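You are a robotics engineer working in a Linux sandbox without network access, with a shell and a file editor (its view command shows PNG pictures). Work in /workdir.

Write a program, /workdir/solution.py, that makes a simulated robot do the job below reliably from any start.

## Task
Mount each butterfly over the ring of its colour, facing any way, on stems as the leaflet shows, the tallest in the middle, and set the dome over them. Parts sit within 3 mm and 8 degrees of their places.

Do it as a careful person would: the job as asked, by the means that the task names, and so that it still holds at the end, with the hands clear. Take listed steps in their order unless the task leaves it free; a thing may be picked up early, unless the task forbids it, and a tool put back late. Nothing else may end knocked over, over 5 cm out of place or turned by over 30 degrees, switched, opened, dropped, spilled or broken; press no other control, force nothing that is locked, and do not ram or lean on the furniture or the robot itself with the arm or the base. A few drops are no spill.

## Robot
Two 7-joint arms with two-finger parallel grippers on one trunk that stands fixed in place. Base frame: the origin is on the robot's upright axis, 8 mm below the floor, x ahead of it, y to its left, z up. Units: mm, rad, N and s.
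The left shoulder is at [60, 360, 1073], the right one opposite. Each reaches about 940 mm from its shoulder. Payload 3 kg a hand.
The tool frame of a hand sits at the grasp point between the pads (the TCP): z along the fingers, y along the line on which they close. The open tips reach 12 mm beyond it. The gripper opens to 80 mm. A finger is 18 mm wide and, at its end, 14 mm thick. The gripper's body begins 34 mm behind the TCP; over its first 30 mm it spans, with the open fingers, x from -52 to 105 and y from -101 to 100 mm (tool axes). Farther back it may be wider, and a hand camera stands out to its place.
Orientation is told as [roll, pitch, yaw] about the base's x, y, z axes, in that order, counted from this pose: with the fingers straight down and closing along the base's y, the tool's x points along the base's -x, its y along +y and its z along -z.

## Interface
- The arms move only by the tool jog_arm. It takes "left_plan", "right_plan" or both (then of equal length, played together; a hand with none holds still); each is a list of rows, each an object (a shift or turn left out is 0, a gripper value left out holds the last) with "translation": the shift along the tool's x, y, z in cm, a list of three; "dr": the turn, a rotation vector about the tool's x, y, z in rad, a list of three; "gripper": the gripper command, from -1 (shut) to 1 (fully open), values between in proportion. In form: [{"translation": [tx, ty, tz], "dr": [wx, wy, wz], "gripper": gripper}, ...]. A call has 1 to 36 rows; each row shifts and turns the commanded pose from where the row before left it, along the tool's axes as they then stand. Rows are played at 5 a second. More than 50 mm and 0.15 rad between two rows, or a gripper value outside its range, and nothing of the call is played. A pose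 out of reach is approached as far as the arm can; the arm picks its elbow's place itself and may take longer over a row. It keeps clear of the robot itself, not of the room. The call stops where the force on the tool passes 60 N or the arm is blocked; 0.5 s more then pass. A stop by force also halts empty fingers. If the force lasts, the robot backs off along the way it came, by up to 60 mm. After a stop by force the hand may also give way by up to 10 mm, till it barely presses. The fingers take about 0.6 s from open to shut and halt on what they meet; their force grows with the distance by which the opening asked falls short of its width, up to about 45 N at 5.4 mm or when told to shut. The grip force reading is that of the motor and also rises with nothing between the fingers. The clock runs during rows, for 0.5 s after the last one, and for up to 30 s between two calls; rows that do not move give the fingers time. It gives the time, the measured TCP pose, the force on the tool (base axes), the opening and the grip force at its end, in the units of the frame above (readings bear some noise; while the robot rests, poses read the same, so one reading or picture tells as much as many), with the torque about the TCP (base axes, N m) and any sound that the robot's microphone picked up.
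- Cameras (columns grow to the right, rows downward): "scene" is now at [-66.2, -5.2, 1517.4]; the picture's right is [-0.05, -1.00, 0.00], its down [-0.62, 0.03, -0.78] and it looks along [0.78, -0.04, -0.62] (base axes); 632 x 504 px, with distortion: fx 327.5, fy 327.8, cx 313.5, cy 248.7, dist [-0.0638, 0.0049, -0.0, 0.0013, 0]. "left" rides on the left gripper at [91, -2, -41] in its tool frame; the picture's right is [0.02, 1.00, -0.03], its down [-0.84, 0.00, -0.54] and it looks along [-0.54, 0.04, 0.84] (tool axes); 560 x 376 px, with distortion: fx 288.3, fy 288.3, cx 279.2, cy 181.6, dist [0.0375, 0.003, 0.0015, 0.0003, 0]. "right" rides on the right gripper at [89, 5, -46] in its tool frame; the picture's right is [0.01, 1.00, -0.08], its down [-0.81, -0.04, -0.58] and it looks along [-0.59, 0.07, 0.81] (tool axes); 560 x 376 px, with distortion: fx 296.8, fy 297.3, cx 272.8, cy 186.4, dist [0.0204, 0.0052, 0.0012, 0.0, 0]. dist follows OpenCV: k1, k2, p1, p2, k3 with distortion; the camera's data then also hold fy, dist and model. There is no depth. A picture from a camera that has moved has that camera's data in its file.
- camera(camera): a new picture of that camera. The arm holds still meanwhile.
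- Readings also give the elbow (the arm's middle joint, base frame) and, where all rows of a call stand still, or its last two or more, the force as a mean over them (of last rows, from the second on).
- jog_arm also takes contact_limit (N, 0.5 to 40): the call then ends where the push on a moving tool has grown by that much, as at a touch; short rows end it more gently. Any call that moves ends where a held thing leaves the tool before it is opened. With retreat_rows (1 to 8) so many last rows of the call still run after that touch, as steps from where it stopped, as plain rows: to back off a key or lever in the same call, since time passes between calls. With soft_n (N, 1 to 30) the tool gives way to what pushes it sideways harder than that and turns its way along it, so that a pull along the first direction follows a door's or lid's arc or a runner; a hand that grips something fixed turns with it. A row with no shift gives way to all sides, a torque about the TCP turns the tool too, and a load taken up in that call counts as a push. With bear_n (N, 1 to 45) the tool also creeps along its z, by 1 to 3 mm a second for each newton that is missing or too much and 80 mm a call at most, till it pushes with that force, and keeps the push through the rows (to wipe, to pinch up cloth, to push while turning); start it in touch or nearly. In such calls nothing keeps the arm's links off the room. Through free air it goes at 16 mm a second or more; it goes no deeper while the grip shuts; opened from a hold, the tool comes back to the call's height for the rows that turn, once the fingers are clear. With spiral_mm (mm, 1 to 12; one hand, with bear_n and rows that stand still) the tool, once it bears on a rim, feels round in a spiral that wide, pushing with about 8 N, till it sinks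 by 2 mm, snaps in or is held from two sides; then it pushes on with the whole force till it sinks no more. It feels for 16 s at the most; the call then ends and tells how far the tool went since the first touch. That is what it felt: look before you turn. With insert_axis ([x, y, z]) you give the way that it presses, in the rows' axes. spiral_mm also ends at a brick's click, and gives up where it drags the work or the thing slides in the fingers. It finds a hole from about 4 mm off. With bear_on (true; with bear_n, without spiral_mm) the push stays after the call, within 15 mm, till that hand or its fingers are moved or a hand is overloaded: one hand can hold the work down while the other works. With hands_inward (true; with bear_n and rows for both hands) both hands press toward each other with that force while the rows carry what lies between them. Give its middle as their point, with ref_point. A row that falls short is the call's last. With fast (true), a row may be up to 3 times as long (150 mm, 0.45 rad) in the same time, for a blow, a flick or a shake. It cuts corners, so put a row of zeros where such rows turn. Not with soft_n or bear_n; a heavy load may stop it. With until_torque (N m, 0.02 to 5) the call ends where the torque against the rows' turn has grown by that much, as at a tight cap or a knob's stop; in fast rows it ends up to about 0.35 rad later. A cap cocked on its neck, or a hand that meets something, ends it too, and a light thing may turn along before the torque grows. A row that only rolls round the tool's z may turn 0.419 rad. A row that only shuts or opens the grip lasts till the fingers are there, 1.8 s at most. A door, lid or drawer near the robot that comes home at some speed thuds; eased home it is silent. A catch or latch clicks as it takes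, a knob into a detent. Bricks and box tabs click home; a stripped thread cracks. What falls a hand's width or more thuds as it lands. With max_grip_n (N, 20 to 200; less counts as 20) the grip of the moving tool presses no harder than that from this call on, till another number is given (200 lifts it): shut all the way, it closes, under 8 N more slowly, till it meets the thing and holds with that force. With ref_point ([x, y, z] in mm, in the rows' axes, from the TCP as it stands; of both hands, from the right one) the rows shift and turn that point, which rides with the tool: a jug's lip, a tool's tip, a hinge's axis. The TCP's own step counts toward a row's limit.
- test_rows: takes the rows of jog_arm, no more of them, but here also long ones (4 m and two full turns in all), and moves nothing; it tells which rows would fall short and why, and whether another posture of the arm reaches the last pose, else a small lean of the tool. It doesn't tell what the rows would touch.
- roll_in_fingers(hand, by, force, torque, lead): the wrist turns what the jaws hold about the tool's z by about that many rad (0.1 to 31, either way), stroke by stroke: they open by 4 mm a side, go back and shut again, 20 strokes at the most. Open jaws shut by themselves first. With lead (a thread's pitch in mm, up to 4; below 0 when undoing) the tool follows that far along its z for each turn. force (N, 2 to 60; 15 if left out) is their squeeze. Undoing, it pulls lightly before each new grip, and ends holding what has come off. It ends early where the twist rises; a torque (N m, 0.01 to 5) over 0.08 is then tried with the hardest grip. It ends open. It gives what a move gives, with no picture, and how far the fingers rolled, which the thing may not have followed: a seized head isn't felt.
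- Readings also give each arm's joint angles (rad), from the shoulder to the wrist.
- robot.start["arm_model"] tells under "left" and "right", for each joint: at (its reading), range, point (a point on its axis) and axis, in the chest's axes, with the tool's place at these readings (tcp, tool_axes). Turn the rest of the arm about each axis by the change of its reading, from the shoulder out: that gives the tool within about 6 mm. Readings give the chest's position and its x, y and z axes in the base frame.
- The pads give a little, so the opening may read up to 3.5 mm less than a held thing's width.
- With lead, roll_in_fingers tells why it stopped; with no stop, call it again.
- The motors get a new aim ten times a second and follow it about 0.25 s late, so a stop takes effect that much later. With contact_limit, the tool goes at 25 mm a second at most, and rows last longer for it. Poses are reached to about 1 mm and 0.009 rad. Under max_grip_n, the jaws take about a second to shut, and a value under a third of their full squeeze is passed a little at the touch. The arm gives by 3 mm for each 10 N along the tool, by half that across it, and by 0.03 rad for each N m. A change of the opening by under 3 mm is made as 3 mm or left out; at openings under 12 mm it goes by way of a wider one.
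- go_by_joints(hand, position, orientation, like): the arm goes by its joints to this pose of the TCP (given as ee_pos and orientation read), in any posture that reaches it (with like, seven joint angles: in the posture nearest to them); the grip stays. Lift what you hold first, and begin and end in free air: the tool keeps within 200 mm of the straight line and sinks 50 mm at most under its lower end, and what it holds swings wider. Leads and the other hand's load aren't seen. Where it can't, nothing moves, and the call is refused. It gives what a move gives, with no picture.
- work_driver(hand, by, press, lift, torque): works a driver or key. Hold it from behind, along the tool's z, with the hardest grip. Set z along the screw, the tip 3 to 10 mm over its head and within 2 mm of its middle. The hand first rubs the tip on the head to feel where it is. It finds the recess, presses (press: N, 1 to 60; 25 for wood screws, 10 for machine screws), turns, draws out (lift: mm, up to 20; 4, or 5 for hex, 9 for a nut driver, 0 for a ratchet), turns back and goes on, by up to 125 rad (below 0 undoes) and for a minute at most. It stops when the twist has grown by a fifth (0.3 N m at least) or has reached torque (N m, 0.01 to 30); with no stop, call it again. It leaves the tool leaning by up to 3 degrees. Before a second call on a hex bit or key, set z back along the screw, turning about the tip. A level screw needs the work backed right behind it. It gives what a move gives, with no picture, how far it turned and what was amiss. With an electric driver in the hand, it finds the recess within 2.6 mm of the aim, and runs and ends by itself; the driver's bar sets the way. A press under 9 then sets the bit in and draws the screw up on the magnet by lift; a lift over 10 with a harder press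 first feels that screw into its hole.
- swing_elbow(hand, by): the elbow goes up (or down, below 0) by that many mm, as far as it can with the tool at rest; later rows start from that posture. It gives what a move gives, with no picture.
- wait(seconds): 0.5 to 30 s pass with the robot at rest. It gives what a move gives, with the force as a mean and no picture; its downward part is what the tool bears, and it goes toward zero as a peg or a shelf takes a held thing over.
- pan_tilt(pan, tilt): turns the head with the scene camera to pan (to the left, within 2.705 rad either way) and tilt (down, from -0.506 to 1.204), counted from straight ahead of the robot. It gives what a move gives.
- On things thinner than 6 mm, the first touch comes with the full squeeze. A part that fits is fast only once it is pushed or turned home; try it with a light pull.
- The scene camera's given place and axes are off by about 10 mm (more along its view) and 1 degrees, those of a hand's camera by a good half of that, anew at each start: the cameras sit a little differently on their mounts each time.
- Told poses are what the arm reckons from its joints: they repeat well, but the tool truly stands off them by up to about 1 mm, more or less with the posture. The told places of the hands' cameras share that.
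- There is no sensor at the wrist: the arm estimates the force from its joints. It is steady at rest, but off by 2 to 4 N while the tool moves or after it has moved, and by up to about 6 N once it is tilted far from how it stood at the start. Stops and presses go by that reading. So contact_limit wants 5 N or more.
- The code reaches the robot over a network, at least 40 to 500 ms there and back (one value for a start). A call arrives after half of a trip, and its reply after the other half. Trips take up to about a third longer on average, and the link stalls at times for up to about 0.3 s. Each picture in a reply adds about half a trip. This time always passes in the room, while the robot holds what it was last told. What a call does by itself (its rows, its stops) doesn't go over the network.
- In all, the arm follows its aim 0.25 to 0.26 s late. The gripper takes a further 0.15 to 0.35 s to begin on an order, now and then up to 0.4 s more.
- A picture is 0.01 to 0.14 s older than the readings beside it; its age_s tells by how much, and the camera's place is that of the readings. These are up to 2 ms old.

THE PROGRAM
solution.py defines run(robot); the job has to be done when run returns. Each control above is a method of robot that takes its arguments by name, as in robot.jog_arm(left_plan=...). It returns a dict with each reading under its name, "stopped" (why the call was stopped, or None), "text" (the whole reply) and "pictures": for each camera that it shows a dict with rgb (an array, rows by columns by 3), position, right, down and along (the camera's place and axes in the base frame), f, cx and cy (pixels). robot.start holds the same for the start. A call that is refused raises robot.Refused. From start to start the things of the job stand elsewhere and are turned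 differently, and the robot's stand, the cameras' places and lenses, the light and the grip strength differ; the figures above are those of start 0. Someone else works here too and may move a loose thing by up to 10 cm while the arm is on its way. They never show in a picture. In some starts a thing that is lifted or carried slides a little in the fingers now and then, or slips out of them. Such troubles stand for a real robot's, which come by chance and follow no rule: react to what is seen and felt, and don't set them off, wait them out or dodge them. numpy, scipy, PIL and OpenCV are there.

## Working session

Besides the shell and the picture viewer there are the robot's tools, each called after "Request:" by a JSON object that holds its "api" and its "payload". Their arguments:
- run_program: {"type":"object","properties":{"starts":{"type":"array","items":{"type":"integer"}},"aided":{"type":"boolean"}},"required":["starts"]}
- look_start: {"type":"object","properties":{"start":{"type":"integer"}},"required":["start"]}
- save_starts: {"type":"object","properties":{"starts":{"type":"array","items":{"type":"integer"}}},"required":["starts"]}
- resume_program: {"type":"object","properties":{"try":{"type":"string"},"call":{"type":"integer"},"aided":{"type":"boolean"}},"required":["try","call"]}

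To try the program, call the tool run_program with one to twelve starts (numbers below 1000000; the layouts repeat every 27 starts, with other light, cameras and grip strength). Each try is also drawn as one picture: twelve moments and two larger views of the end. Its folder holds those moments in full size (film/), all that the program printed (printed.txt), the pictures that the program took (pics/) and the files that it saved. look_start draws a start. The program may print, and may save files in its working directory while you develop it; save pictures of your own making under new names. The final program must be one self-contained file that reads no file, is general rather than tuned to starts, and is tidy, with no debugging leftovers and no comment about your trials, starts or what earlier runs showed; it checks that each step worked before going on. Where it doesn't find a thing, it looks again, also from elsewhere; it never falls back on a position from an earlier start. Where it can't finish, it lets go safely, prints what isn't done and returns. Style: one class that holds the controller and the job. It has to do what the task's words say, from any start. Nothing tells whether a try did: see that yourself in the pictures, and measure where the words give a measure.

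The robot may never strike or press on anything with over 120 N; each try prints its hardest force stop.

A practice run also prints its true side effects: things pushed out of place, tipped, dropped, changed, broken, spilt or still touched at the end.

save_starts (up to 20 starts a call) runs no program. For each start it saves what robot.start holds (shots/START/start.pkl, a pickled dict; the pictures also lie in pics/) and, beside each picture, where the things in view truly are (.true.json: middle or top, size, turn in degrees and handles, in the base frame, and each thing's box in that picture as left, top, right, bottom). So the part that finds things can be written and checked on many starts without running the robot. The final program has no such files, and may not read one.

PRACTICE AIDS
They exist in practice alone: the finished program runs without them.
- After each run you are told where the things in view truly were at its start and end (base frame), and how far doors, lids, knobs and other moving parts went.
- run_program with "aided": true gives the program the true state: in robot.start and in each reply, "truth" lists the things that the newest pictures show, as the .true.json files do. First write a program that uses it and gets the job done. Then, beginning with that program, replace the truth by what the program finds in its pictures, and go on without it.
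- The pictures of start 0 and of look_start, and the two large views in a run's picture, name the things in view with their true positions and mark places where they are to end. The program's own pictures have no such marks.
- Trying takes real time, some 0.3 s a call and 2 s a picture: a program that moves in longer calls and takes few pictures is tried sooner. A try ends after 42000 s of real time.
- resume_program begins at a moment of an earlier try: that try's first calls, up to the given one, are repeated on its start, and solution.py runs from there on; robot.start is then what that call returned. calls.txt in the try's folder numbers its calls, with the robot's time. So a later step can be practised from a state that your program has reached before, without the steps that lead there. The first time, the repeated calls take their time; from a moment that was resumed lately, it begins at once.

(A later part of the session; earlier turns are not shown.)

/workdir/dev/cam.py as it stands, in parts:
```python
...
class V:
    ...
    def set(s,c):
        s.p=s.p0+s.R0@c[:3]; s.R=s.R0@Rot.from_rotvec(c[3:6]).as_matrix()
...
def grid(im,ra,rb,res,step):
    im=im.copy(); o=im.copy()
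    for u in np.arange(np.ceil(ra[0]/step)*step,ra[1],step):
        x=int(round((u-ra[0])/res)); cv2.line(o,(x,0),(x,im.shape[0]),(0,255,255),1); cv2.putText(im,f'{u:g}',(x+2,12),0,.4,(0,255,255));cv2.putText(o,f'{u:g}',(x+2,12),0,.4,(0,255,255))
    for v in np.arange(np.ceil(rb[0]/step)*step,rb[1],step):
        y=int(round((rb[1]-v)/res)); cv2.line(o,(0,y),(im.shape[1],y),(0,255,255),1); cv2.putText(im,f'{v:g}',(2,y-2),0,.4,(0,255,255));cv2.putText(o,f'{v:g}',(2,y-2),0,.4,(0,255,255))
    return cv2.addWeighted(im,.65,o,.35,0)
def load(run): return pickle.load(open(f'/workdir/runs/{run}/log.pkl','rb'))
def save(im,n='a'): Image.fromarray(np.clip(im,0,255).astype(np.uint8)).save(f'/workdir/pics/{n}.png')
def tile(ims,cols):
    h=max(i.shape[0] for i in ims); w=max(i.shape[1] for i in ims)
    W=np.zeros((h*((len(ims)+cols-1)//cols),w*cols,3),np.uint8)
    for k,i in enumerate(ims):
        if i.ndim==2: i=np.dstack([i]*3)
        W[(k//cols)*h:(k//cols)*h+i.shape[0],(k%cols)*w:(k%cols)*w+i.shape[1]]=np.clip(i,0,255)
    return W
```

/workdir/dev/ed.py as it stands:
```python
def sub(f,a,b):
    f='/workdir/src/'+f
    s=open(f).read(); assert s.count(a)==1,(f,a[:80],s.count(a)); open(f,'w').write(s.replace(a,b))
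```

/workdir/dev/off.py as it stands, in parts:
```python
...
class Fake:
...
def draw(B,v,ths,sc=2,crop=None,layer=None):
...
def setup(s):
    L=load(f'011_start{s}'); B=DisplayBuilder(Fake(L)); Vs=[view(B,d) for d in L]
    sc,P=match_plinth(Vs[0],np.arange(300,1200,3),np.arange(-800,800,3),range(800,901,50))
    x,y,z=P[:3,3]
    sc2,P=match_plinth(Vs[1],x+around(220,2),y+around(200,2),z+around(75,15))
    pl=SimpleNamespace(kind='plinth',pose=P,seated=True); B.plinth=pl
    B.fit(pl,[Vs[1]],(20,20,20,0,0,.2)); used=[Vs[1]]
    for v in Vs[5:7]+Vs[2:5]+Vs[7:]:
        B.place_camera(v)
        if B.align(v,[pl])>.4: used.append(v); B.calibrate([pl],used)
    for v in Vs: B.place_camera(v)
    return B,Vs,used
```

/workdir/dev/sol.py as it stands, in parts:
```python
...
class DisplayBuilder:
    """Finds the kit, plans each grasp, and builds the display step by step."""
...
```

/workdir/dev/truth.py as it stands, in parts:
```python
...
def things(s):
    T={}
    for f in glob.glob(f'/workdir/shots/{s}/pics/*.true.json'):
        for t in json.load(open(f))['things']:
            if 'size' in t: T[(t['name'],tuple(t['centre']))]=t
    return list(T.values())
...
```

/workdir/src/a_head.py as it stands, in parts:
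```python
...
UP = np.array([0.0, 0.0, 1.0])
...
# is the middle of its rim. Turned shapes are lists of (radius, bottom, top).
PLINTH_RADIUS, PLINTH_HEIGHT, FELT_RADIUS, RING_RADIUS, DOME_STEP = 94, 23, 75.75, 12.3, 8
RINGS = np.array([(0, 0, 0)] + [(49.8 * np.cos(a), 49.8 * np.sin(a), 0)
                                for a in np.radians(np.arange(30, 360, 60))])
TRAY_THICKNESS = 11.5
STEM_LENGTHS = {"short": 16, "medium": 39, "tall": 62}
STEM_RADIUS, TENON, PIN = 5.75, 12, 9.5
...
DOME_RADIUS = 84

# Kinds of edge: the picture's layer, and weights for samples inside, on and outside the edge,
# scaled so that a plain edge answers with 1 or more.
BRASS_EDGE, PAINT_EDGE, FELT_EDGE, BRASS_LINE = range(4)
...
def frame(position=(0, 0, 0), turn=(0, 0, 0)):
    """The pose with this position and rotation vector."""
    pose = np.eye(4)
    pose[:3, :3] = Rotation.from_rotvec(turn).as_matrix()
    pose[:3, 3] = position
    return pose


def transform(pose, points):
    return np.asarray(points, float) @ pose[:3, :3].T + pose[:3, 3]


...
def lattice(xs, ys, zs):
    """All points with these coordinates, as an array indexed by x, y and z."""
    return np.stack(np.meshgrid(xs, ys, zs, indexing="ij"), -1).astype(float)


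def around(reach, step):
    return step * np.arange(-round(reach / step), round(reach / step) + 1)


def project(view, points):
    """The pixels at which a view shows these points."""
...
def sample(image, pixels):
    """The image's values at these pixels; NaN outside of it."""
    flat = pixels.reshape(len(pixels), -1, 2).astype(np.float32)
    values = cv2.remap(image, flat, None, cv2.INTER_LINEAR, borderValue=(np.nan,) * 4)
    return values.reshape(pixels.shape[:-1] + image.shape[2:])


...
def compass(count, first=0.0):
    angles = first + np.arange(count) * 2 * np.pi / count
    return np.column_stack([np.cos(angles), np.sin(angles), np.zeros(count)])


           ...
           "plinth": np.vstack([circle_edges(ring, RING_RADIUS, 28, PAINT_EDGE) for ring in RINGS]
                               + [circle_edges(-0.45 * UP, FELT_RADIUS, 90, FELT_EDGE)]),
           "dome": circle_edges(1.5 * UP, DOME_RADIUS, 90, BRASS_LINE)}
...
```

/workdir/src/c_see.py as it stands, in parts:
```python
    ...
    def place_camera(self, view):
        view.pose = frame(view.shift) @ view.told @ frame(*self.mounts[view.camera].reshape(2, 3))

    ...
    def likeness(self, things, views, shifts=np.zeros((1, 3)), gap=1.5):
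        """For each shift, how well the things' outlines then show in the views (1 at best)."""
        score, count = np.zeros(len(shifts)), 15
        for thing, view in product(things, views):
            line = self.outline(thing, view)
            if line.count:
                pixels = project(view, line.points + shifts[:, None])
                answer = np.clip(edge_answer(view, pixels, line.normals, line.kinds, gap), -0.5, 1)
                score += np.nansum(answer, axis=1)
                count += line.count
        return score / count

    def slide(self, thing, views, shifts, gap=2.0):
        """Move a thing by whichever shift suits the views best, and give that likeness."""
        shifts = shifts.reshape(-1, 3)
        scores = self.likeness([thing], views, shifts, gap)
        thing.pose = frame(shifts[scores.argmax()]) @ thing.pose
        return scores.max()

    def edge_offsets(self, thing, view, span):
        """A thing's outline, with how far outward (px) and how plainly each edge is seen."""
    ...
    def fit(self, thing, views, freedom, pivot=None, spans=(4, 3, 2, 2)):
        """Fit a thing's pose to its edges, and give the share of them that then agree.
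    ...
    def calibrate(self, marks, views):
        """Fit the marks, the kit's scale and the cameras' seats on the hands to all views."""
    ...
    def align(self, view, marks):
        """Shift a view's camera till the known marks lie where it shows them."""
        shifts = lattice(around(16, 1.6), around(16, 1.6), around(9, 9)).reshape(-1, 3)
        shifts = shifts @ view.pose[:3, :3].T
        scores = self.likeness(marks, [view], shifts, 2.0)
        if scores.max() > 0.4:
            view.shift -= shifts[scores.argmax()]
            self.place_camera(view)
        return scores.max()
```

View /workdir/pics/a.png

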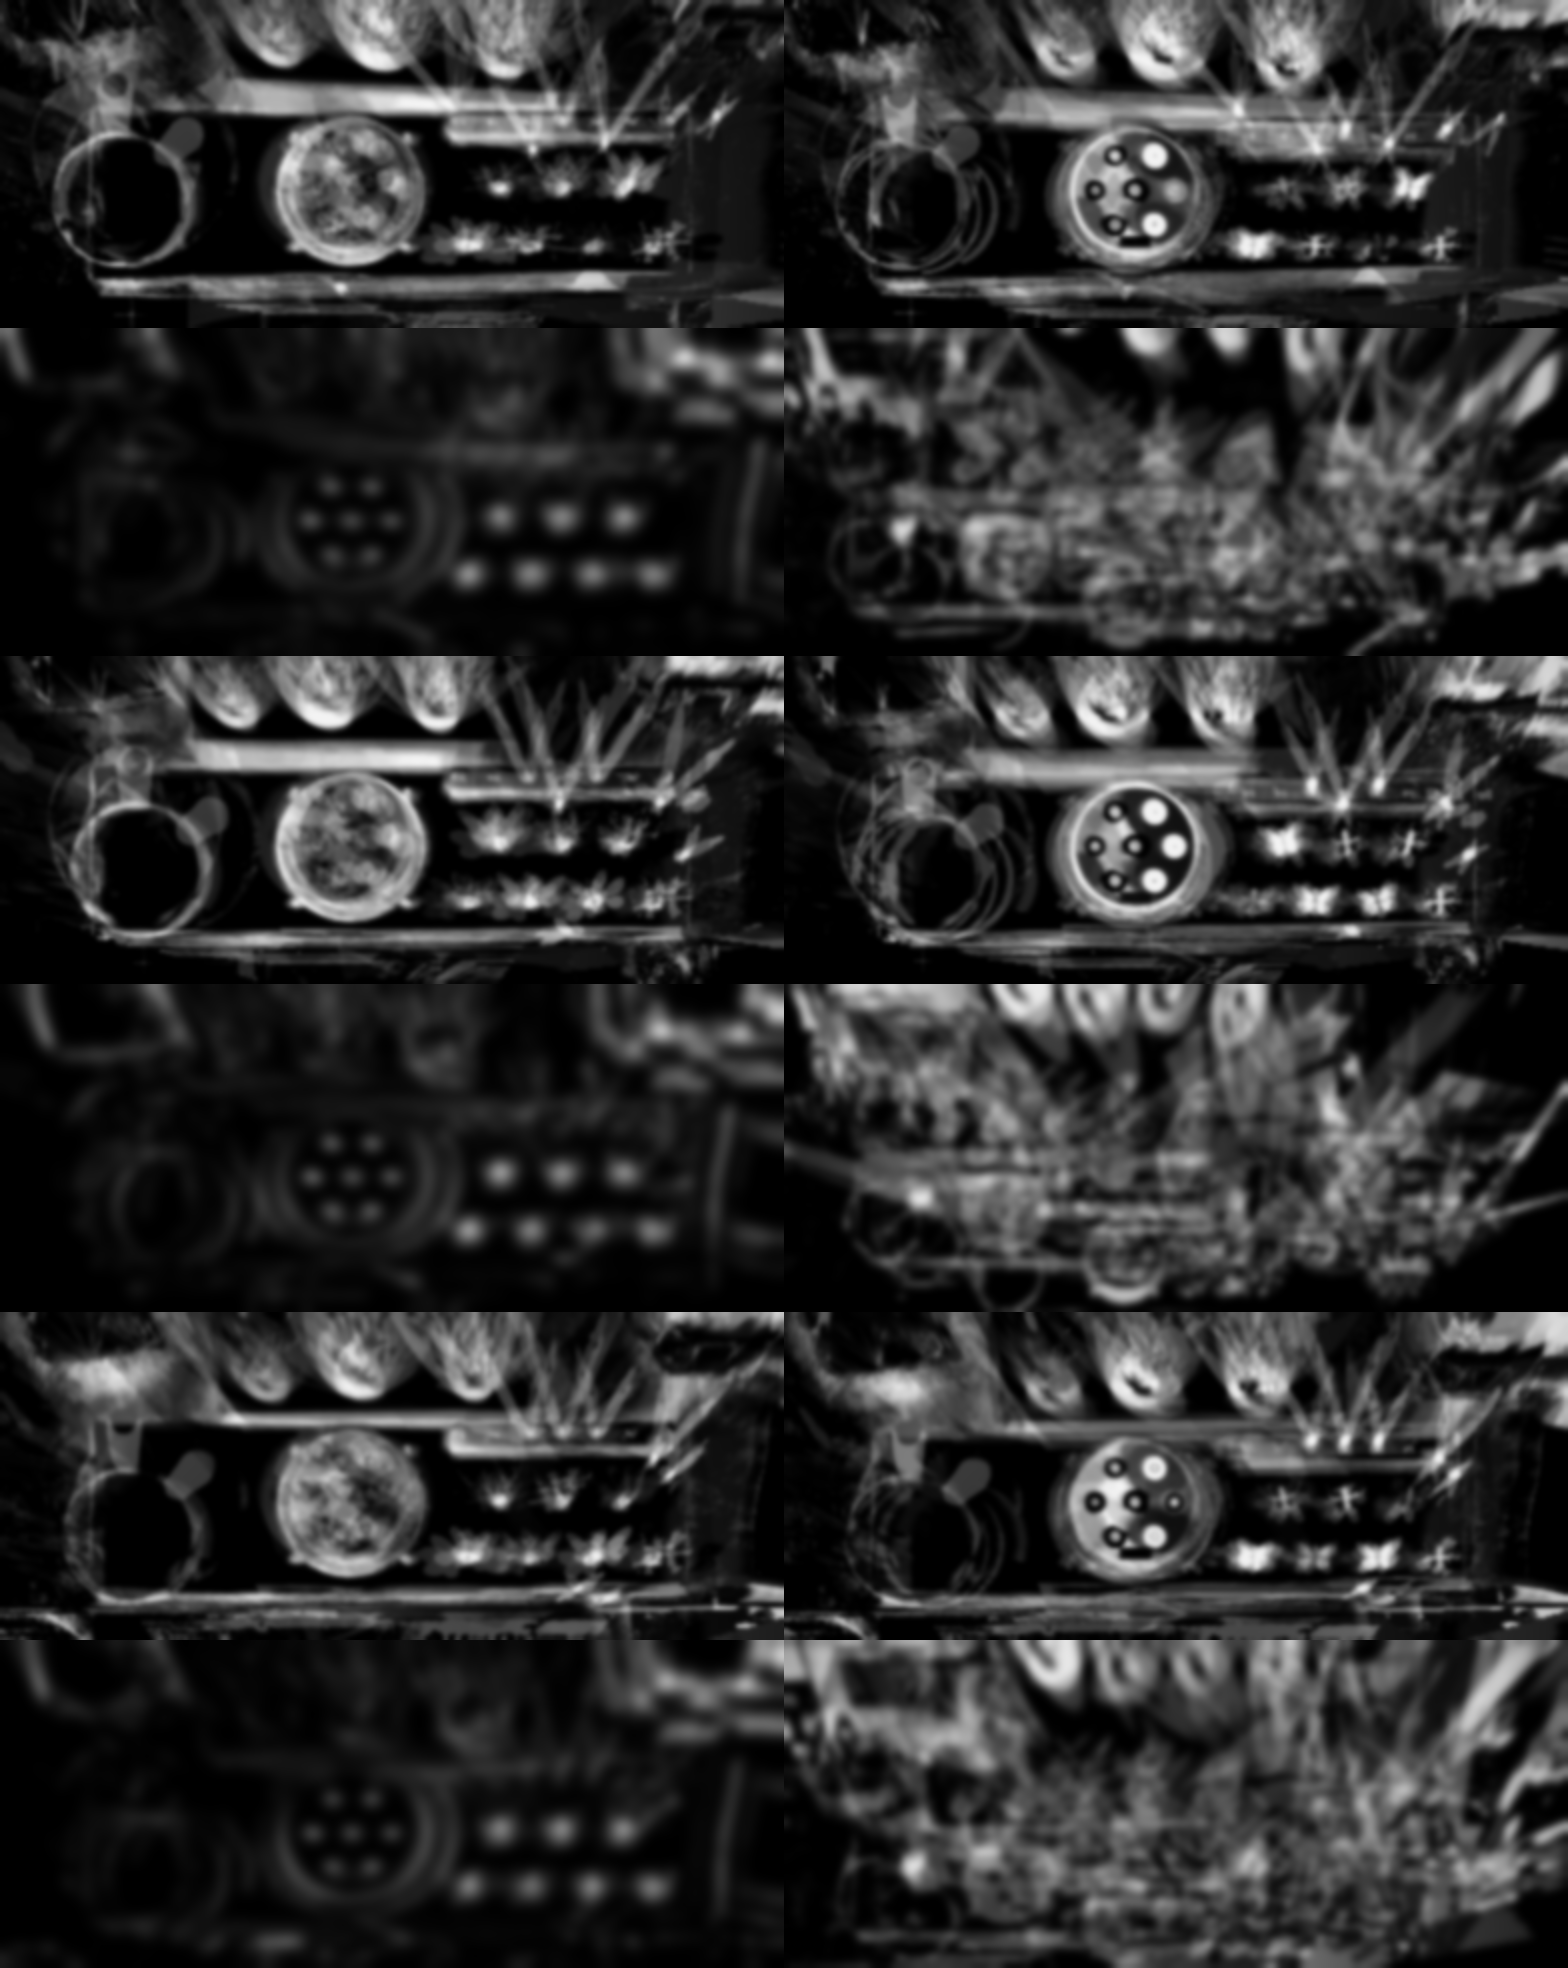

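```bash
cd /workdir/dev; python - <<'E'
from ed import sub
sub('a_head.py','94, 23, 75.75, 12.3, 8','94, 23, 76.3, 12.3, 8')
sub('a_head.py','-0.45 * UP','-0.7 * UP')
E
cat > t8.py <<'E'
from off import *
from cam import grid
ims=[];Z=[]
for s in (7,15,8,0,22,23):
    B,Vs,used=setup(s); pl=B.plinth
    for z in (-23,):
        g=transform(pl.pose,B.scale*lattice(np.arange(300,-200,-1.25),np.arange(450,-560,-1.25),[z])[:,:,0])
        S=np.array([sample(v.rgb+0*v.layers,project(v,g)) for v in Vs[1:]])
        F=np.nan_to_num(np.nanmedian(S,0)).astype(np.uint8)
        ims.append(grid(F,(-450,560),(-200,300),1.25,100))
save(tile(ims,2))
E
python -W ignore t8.py
```

```text
(no output)
```

View /workdir/pics/a.png

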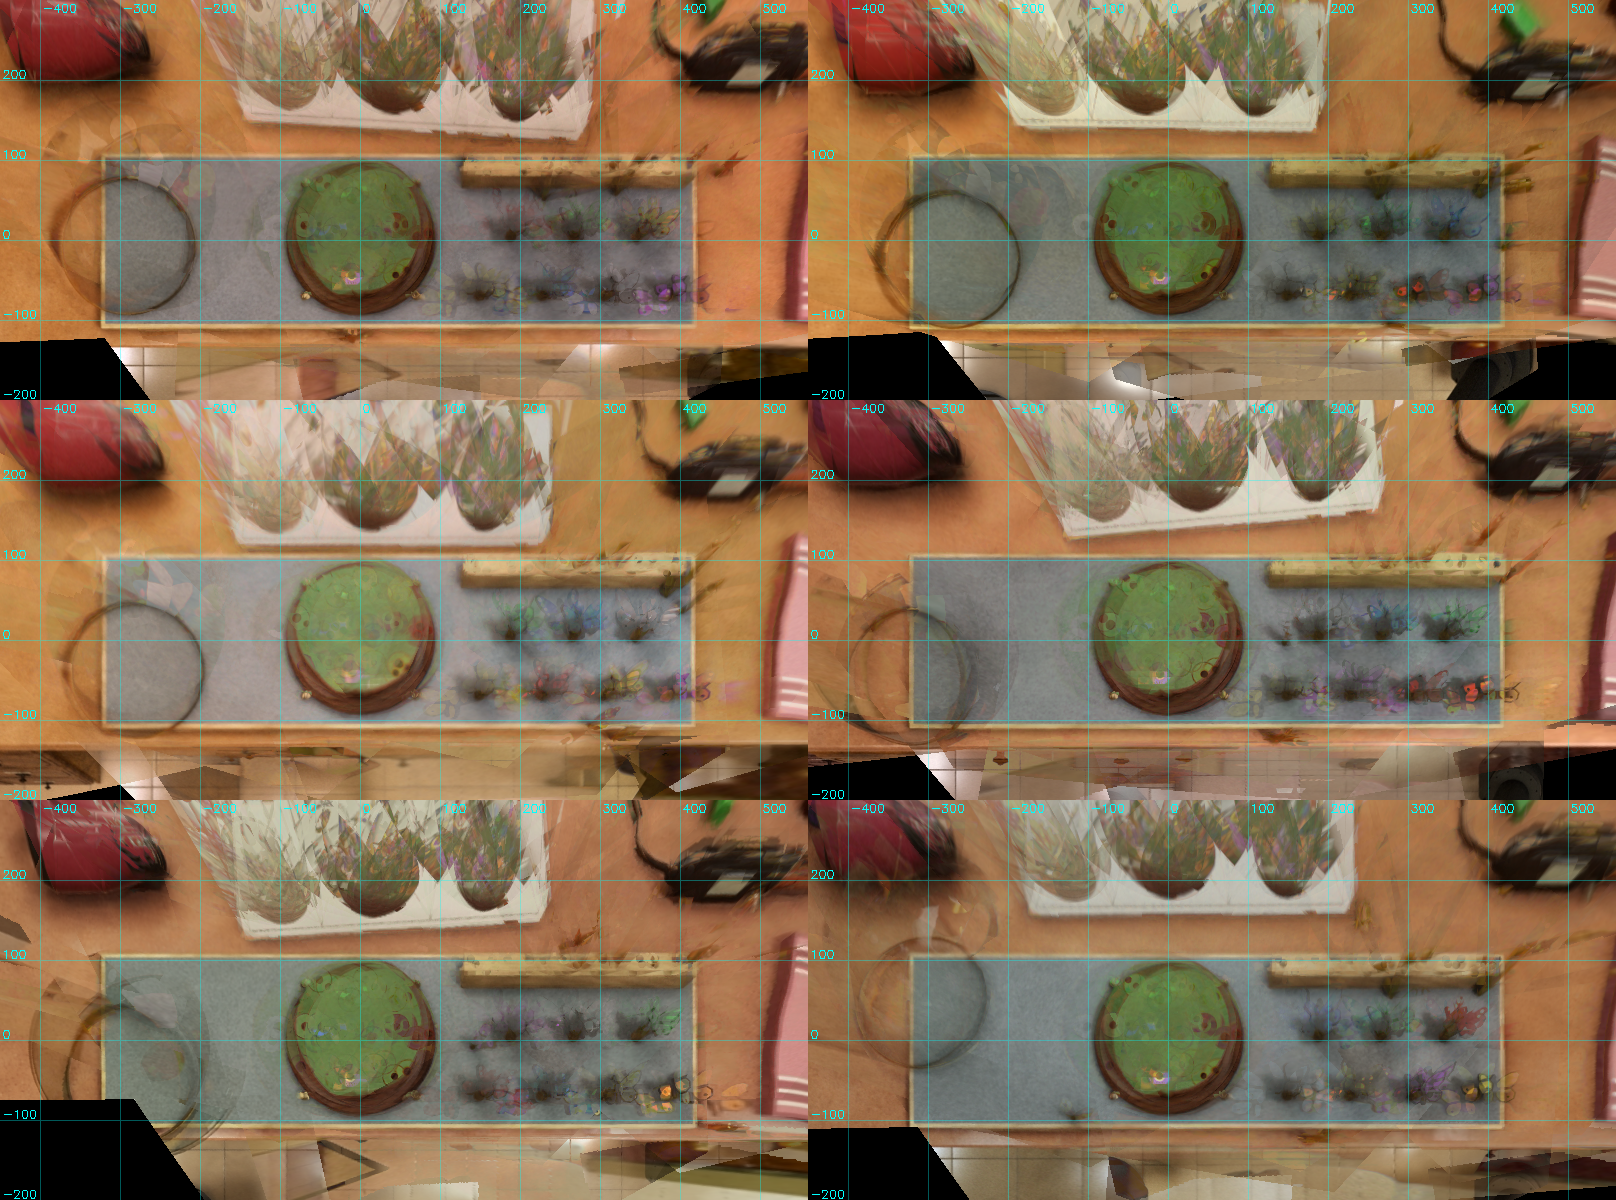

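```bash
cd /workdir/dev; python - <<'E'
from ed import sub
sub('a_head.py','TRAY_THICKNESS = 11.5\n','''# Level tops in the plinth's frame, lowest first: (x from, to, y from, to, z).
DESK, TRAY = (-145, 400, -900, 900, -34.5), (-107, 107, -418, 323, -23)
RACK = (67, 92, -407, -125, -9)
''')
sub('c_see.py','''how well the things' outlines then show in the views (1 at best)."""
        score, count = np.zeros(len(shifts)), 15''','''the evidence (above 0: for) that the views show the things there."""
        score = np.zeros(len(shifts))''')
sub('c_see.py','''                score += np.nansum(answer, axis=1)
                count += line.count
        return score / count''','''                score += np.nansum(answer - 0.4, axis=1)
        return score''')
sub('c_see.py','''        if scores.max() > 0.4:
            view.shift -= shifts[scores.argmax()]
            self.place_camera(view)
        return scores.max()''','''        if scores.max() > 10:
            view.shift -= shifts[scores.argmax()]
            self.place_camera(view)
        return scores.max() > 10''')
E
cat > ../src/d_find.py <<'E'
    # ---- Finding the kit ----------------------------------------------------------------------

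    def on_kit(self, points):
        """Where points given in the plinth's nominal frame are."""
        return transform(self.plinth.pose, self.scale * np.asarray(points, float))

    def in_kit(self, points):
        return transform(inv(self.plinth.pose), points) / self.scale

    def over(self, top, points, margin=0):
        x, y, _ = np.moveaxis(self.in_kit(points), -1, 0)
        return np.minimum(np.minimum(x - top[0], top[1] - x),
                          np.minimum(y - top[2], top[3] - y)) > -margin

    def ground(self, points, margin=0):
        """The height of the desk, tray, rack or plinth under the points."""
        height = DESK[4]
        for top in (TRAY, RACK):
            height = np.where(self.over(top, points, margin), top[4], height)
        radius = norm(self.in_kit(points)[..., :2], axis=-1) - margin
        height = np.select([radius < DOME_RADIUS - 3, radius < PLINTH_RADIUS], [0, -DOME_STEP],
                           height)
        return self.plinth.pose[2, 3] + self.scale * height

    def views_of(self, point, views, most=5):
        """The nearest views that show a point."""
        showing = [view for view in views
                   if np.isfinite(sample(view.layers, project(view, point[None]))).all()]
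        return sorted(showing, key=lambda view: norm(view.pose[:3, 3] - point))[:most]

    def spots(self, views, brass, heights, size, count):
        """Places where the views agree on a blob of brass, or else of thin dark lines."""
        cues = []
        for view in views:
            layers = np.nan_to_num(view.layers)
            if brass:
                layer = cv2.blur(layers[..., 0], (3, 3))
                broad = cv2.morphologyEx(layer, cv2.MORPH_OPEN, np.ones((2 * size + 9,) * 2))
                cue = 10 * (layer - np.maximum(broad, np.percentile(layer, 80)))
            else:
                cue = 2 * cv2.morphologyEx(layers[..., 1], cv2.MORPH_BLACKHAT, np.ones((9, 9)))
            cues.append(np.clip(cue - 0.2, 0, 1) + 0 * view.layers[..., 0])
        floor = self.on_kit(lattice(np.arange(-150, 260, 2), np.arange(-600, 460, 2), [0])[:, :, 0])
        floor[..., 2] = self.ground(floor)
        floor[..., 2] -= self.over(RACK, floor) * self.scale * TENON
        found = []
        for height in heights:
            grid, total, weight = floor + self.scale * height * UP, 0, 0.5
            for view, cue in zip(views, cues):
                values = sample(cue, project(view, grid))
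                near = np.minimum(400 / norm(grid - view.pose[:3, 3], axis=-1), 1) ** 4
                total = total + near * np.nan_to_num(values)
                weight = weight + near * np.isfinite(values)
            blob = (cv2.GaussianBlur(total / weight, (0, 0), size / 8)
                    - 0.8 * cv2.GaussianBlur(total / weight, (0, 0), size / 3))
            peaks = blob == maximum_filter(blob, size // 2)
            found += zip(blob[peaks], grid[peaks])
        spots = []
        for _, spot in sorted(found, key=lambda peak: -peak[0])[:3 * count]:
            if all(norm((spot - other)[:2]) > size / 2 for other in spots):
                spots.append(spot)
        return spots[:count]

    def guesses(self, kind, spot, fallen):
        """The poses in which a part may rest at a spot."""
        levels = set(self.ground(spot + 6 * compass(4)).round(1))
        if kind == "dome":
            return [frame(spot - 134 * self.scale * UP)]
        if kind == "butterfly":
            return [frame(spot - 20 * self.scale * UP, yaw * UP)
                    for yaw in np.radians(np.arange(0, 360, 12))]
        rack = self.on_kit((0, 0, RACK[4]))[2]
        return [frame((*spot[:2], z + self.scale * TENON * (abs(z - rack) > 0.2))) for z in levels]

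    def detect(self, kinds, views, fallen=False):
        """Add to the known parts those of these kinds that the views show."""
        kinds, hopefuls = list(kinds), []
        brass, heights, size, count, reach = SEARCHES[kinds[0]]
        shifts = lattice(around(reach, 1.5), around(reach, 1.5), [0])
        for spot in self.spots(views, brass, heights, size, count):
            near = self.views_of(spot, views)
            for kind in sorted(set(kinds)):
                tries = [SimpleNamespace(kind=kind, pose=pose, colour=None,
                                         seated=bool(self.over(RACK, spot)))
                         for pose in self.guesses(kind, spot, fallen)]
                scores = [self.slide(part, near[:3], shifts) for part in tries]
                if len(near) > 1 and max(scores) > -5:
                    part = tries[np.argmax(scores)]
                    part.agreed = self.settle(part, near)
                    hopefuls.append((part, near))
        while kinds and hopefuls:
            scores = [self.likeness([part], near)[0] for part, near in hopefuls]
            part, near = hopefuls.pop(int(np.argmax(scores)))
            part.score = max(scores)
            part.agreed = self.settle(part, near)
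            if max(scores) > 10 and part.agreed > 0.5:
                self.parts.append(part)
                kinds.remove(part.kind)
                hopefuls = [hopeful for hopeful in hopefuls if hopeful[0].kind in kinds
                            and norm(hopeful[0].pose[:2, 3] - part.pose[:2, 3]) > 10]

    def settle(self, part, views):
        if part.kind == "dome":
            knob = part.pose @ frame(134 * self.scale * UP)
            self.fit(SimpleNamespace(kind="knob", pose=part.pose, seated=False), views,
                     (5, 5, 8, 0, 0, 0))
            return self.fit(part, views, (5, 5, 5, 0.1, 0.1, 0), knob)
        return self.fit(part, views, (4, 4, 2, 0, 0, 0.2 * (part.kind == "butterfly")))

E
python - <<'E'
from ed import sub
sub('a_head.py','''
# Kinds of edge''','''
# How to look for a part: by brass or not, heights over the ground, size, places to try, leeway.
SEARCHES = {"butterfly": (False, [27], 28, 12, 4.5), "dome": (True, [122, 134], 20, 6, 6),
            **{kind: (True, [20], 11, 30, 3) for kind in STEM_LENGTHS}}

# Kinds of edge''')
E
sed -i 's/B.align(v,\[pl\])>.4/B.align(v,[pl])/' off.py
cat > t9.py <<'E'
from off import *
for s in (0,1,3,7,8,11,15,20,22,23):
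    B,Vs,used=setup(s); pl=B.plinth; t0=time.time(); Vs=Vs[1:]
    B.detect(['butterfly']*7,Vs); t1=time.time(); fl=list(B.parts)
    marks=[pl]+fl
    for v in Vs:
        if not any(v is u for u in used) and B.align(v,marks): used.append(v)
    a=B.calibrate(marks,used); t2=time.time()
    B.detect(['short']*4+['medium']*4+['tall']*2,Vs); t3=time.time()
    print(s,len(used),round(a,2),np.round([t1-t0,t2-t1,t3-t2],1),'fly',[(round(p.score),round(p.agreed,2).item()) for p in fl])
    T=[t for t in things(s) if 'stem' in t['name']]; o=''
    for p in B.parts[len(fl):]:
        t=min(T,key=lambda t:norm(t['centre'][:2]-p.pose[:2,3])) if T else None
        o+=f" {p.kind[0]}{t['name'][0] if t else ''} {p.score:.0f} {p.agreed:.2f} "+(str((p.pose[:3,3]-[*t['centre'][:2],t['foot_top_z'][0]+12*B.scale]).round().astype(int).tolist()) if t else '')
    print('   ',o)
    pickle.dump((B.mounts,B.scale,pl,B.parts,[v.shift for v in Vs]),open(f'/tmp/st{s}.pkl','wb'))
E
python -W ignore t9.py
```

```text
0 11 0.91 [0.6 0.2 1.7] fly [(248, 0.91), (248, 0.95), (239, 0.94), (231, 0.86), (152, 0.7)]
     tt 273 0.91 [-1, 0, 2] mm 214 0.89 [0, 0, 2] mm 209 0.81 [-1, 0, 2] mm 191 0.75 [0, 0, 2] ss 182 0.87 [-1, 0, 2] ss 147 0.83 [0, 0, 2] ss 140 0.74 [0, 0, 3] ss 21 0.58 [49, -17, 13]
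1 10 0.91 [0.7 0.2 1.8] fly [(246, 0.92), (245, 0.89), (244, 0.88), (217, 0.85), (215, 0.89), (162, 0.71)]
     tt 266 0.78 [0, 0, 2] mm 187 0.84 [1, 1, 1] mm 184 0.84 [0, 0, 2] ss 133 0.80 [0, 1, 2] mm 132 0.70 [0, 1, 2] ss 102 0.70 [0, 1, 2] ss 83 0.66 [-1, 2, 2] sm 25 0.55 [-151, 25, -2]
3 10 0.91 [0.7 0.2 1.8] fly [(253, 0.92), (242, 0.88), (238, 0.94), (236, 0.82), (225, 0.86), (133, 0.7)]
     tt 250 0.88 [0, 1, 3] mm 155 0.81 [0, 1, 3] mm 153 0.71 [0, 1, 4] mm 142 0.76 [0, 0, 3] ss 141 0.84 [0, 1, 3] ss 111 0.70 [-1, 1, 3] ss 42 0.51 [0, -1, 4] sm 34 0.53 [-108, 29, 0]
7 10 0.92 [0.6 0.2 1.5] fly [(244, 0.9), (239, 0.93), (237, 0.94), (214, 0.88), (209, 0.82), (183, 0.9)]
     tt 229 0.77 [0, 0, 2] mm 191 0.74 [1, 0, 1] mm 180 0.85 [-1, 0, 1] mm 160 0.71 [0, -1, 1] ss 90 0.79 [0, 0, 1] ss 86 0.79 [0, 0, 1] ss 67 0.57 [1, 0, 2] sm 32 0.65 [-133, 50, 0]
8 11 0.82 [0.6 0.2 2.1] fly [(241, 0.9), (241, 0.85), (233, 0.77), (220, 0.87), (200, 0.79), (84, 0.56)]
     tt 247 0.85 [0, 0, 1] mm 212 0.70 [0, 0, 1] mm 194 0.84 [0, 0, 2] mm 169 0.81 [0, 0, 2] ss 144 0.83 [0, 1, 1] ss 134 0.63 [0, 1, 1] ss 83 0.55 [0, 0, 1] ss 18 0.55 [47, 142, 4]
11 10 0.87 [0.6 0.3 2.2] fly [(240, 0.88), (238, 0.89), (234, 0.85), (220, 0.91), (161, 0.75), (109, 0.72)]
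     tt 307 0.84 [0, 0, 0] mm 217 0.92 [0, 0, 0] mm 199 0.85 [1, 0, 0] ss 191 0.89 [0, 0, 0] mm 155 0.75 [1, 0, 1] ss 140 0.78 [0, 0, 0] ss 139 0.83 [0, 0, 0] ss 26 0.58 [-46, 41, -2]
15 10 0.93 [0.7 0.3 2.7] fly [(252, 0.92), (252, 0.9), (247, 0.95), (231, 0.82), (195, 0.82), (169, 0.84), (135, 0.76)]
     tt 318 0.87 [0, 0, 2] mm 213 0.78 [-1, 0, 3] mm 211 0.91 [0, 0, 2] mm 193 0.73 [0, 0, 3] ss 135 0.84 [-1, 0, 2] ss 134 0.75 [0, 1, 3] sm 28 0.52 [-80, 34, -1]
20 10 0.89 [0.6 0.2 2.5] fly [(250, 0.96), (245, 0.94), (244, 0.91), (218, 0.87), (112, 0.65)]
     tt 291 0.87 [0, 0, 3] mm 242 0.68 [0, 0, 4] mm 216 0.83 [1, 0, 3] mm 183 0.76 [0, 0, 4] ss 179 0.72 [1, 0, 2] ss 137 0.82 [1, 0, 3] ss 134 0.79 [1, 0, 2] ss 29 0.65 [-51, 35, 2]
22 10 0.93 [0.7 0.3 2. ] fly [(257, 0.99), (238, 0.91), (238, 0.95), (235, 0.94), (218, 0.91), (214, 0.94), (163, 0.85)]
     tt 280 0.90 [-1, 0, 2] mm 190 0.86 [0, 1, 2] mm 185 0.89 [-1, 0, 2] mm 181 0.74 [0, 1, 3] ss 168 0.84 [0, 0, 2] ss 113 0.70 [-1, 1, 3] ss 29 0.62 [1, 3, 4]
23 10 0.91 [0.7 0.2 2.3] fly [(245, 0.85), (244, 0.86), (243, 0.96), (219, 0.82), (205, 0.81), (147, 0.77)]
     tt 276 0.87 [0, 0, 2] mm 230 0.74 [0, 0, 2] mm 218 0.75 [0, 0, 2] mm 209 0.87 [0, 0, 2] ss 181 0.78 [0, 0, 2] ss 139 0.67 [-1, 0, 3]
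```

```bash
cd /workdir/dev; cat >> off.py <<'E'
def restore(s):
    L=load(f'011_start{s}'); B=DisplayBuilder(Fake(L)); B.mounts,B.scale,B.plinth,B.parts,sh=pickle.load(open(f'/tmp/st{s}.pkl','rb'))
    Vs=[view(B,d) for d in L[1:]]
    for v,x in zip(Vs,sh): v.shift=x; B.place_camera(v)
    return B,Vs
E
cat > t10.py <<'E'
from off import *
from cam import grid
# average of side-rectified brass layer of stems, using truth z
acc={}
for s in (0,1,3,7,8,11,15,20,22,23):
    B,Vs=restore(s); T=[t for t in things(s) if 'stem' in t['name']]
    P=[t for t in things(s) if 'plinth' in t['name']]; F=[t for t in things(s) if 'enamel' in t['name']]
    print(s,round(B.scale,4),'plinth dz',P and round(B.plinth.pose[2,3]-P[0]['foot_top_z'][1],1),'fly dz',round(np.mean([p.pose[2,3] for p in B.parts if p.kind=='butterfly'])-F[0]['foot_top_z'][0],1),'kit z fly',np.array([B.in_kit(p.pose[:3,3])[2] for p in B.parts if p.kind=='butterfly']).mean().round(1),'stems',np.array([B.in_kit(p.pose[:3,3])[2] for p in B.parts if p.kind!='butterfly' and p.score>60]).round(1))
    for p in B.parts:
        if p.kind=='butterfly' or p.score<100: continue
        for v in B.views_of(p.pose[:3,3],Vs,3):
            l=B.edge_offsets(p,v,3); loc=transform(inv(p.pose),l.points)/B.scale
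            r=norm(loc[:,:2],axis=1).round(1); z=loc[:,2]; L=STEM_LENGTHS[p.kind]
            for i in range(l.count):
                if l.weights[i]<.5: continue
                end=[n for n,q in (('foot',-12),('low',0),('top',L),('tip',L+8.5)) if abs(z[i]-q)<.01]
                sl=l.slopes[i]
                if end and abs(sl[2])>.45*norm(sl): acc.setdefault((r[i],end[0],p.kind if end[0]=='top' else '',p.seated),[]).append(l.offsets[i]/sl[2])
                elif not end: acc.setdefault((r[i],'side'),[]).append(l.offsets[i]/norm(sl))
for k in sorted(acc): print(k,len(acc[k]),np.percentile(acc[k],[25,50,75]))
ims=[]
for s in (15,11,23):
    B,Vs=restore(s)
    for p in B.parts:
        if p.kind!='butterfly' and p.score>100 and not p.seated:
            v=B.views_of(p.pose[:3,3],Vs,3)[1]; ims+=[draw(B,v,[p],4,270),draw(B,v,[p],4,270,1)]
save(tile(ims,6))
E
python -W ignore t10.py
```

```text
0 0.9871 plinth dz [] fly dz 0.4 kit z fly -16.2 stems [ -8.6  -8.9 -10.  -10.1 -22.   -8.5 -21.3]
1 1.0286 plinth dz 0.3 fly dz -0.5 kit z fly -16.3 stems [ -9.7  -8.8  -8.2  -8.2  -7.7 -21.3 -21.5]
3 1.0257 plinth dz 1.7 fly dz 1.0 kit z fly -16.3 stems [ -8.4  -8.3  -7.5 -10.5 -10.5 -10.5]
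7 0.9722 plinth dz 1.4 fly dz 0.5 kit z fly -16.4 stems [-10.5 -10.8  -8.7 -11.4 -22.4  -8.5 -20.8]
8 1.0288 plinth dz [] fly dz -0.5 kit z fly -16.4 stems [ -8.5 -10.3  -8.3  -8.3 -10.6 -10.5 -22.5]
11 1.0392 plinth dz -0.3 fly dz -1.2 kit z fly -16.2 stems [-10.4  -8.7  -8.5 -10.8  -7.8  -8.5 -10.6]
15 1.0406 plinth dz 2.4 fly dz 1.2 kit z fly -16.5 stems [-11.2  -8.5  -9.1 -10.3 -11.  -10.1]
20 0.9975 plinth dz 2.3 fly dz 1.1 kit z fly -16.3 stems [ -8.1  -9.5  -8.2  -7.  -11.7 -21.9 -22.1]
22 1.0359 plinth dz 1.6 fly dz 0.8 kit z fly -16.3 stems [ -8.5  -8.6  -8.6  -7.8 -10.4 -21.8]
23 0.9671 plinth dz 1.0 fly dz 0.2 kit z fly -16.3 stems [ -8.2 -10.6 -10.7  -8.5 -21.7  -9.8]
(np.float64(2.5), 'side') 795 [-0.83 -0.49 -0.15]
(np.float64(2.5), 'tip', '', False) 274 [-2.6  -1.81 -0.98]
(np.float64(2.5), 'tip', '', True) 292 [-2.42 -1.32 -0.39]
(np.float64(3.9), 'foot', '', False) 369 [1.4  1.92 2.6 ]
(np.float64(3.9), 'side') 677 [-1.18 -0.9  -0.66]
(np.float64(5.7), 'low', '', False) 121 [0.59 1.21 1.83]
(np.float64(5.7), 'low', '', True) 325 [0.97 1.29 1.6 ]
(np.float64(5.7), 'side') 2858 [-0.97 -0.69 -0.49]
(np.float64(5.7), 'top', 'medium', False) 65 [-2.16 -1.48  0.58]
(np.float64(5.7), 'top', 'medium', True) 191 [-1.9  -1.46 -0.5 ]
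(np.float64(5.7), 'top', 'short', False) 120 [-2.08 -1.62 -1.1 ]
(np.float64(5.7), 'top', 'short', True) 30 [-1.99 -1.71 -0.9 ]
(np.float64(5.7), 'top', 'tall', False) 39 [-1.67 -1.27 -0.99]
(np.float64(5.7), 'top', 'tall', True) 68 [-1.92 -1.45 -0.83]
(np.float64(5.8), 'low', '', False) 110 [0.95 1.35 2.01]
(np.float64(5.8), 'low', '', True) 361 [1.05 1.34 1.68]
(np.float64(5.8), 'side') 3234 [-0.99 -0.73 -0.52]
(np.float64(5.8), 'top', 'medium', False) 79 [-1.96 -1.23  0.55]
(np.float64(5.8), 'top', 'medium', True) 148 [-2.09 -1.62 -0.98]
(np.float64(5.8), 'top', 'short', False) 100 [-2.06 -1.51 -1.18]
(np.float64(5.8), 'top', 'short', True) 23 [-2.23 -1.5  -1.29]
(np.float64(5.8), 'top', 'tall', False) 37 [-1.63 -1.24 -0.94]
(np.float64(5.8), 'top', 'tall', True) 51 [-2.05 -1.49 -1.26]
```

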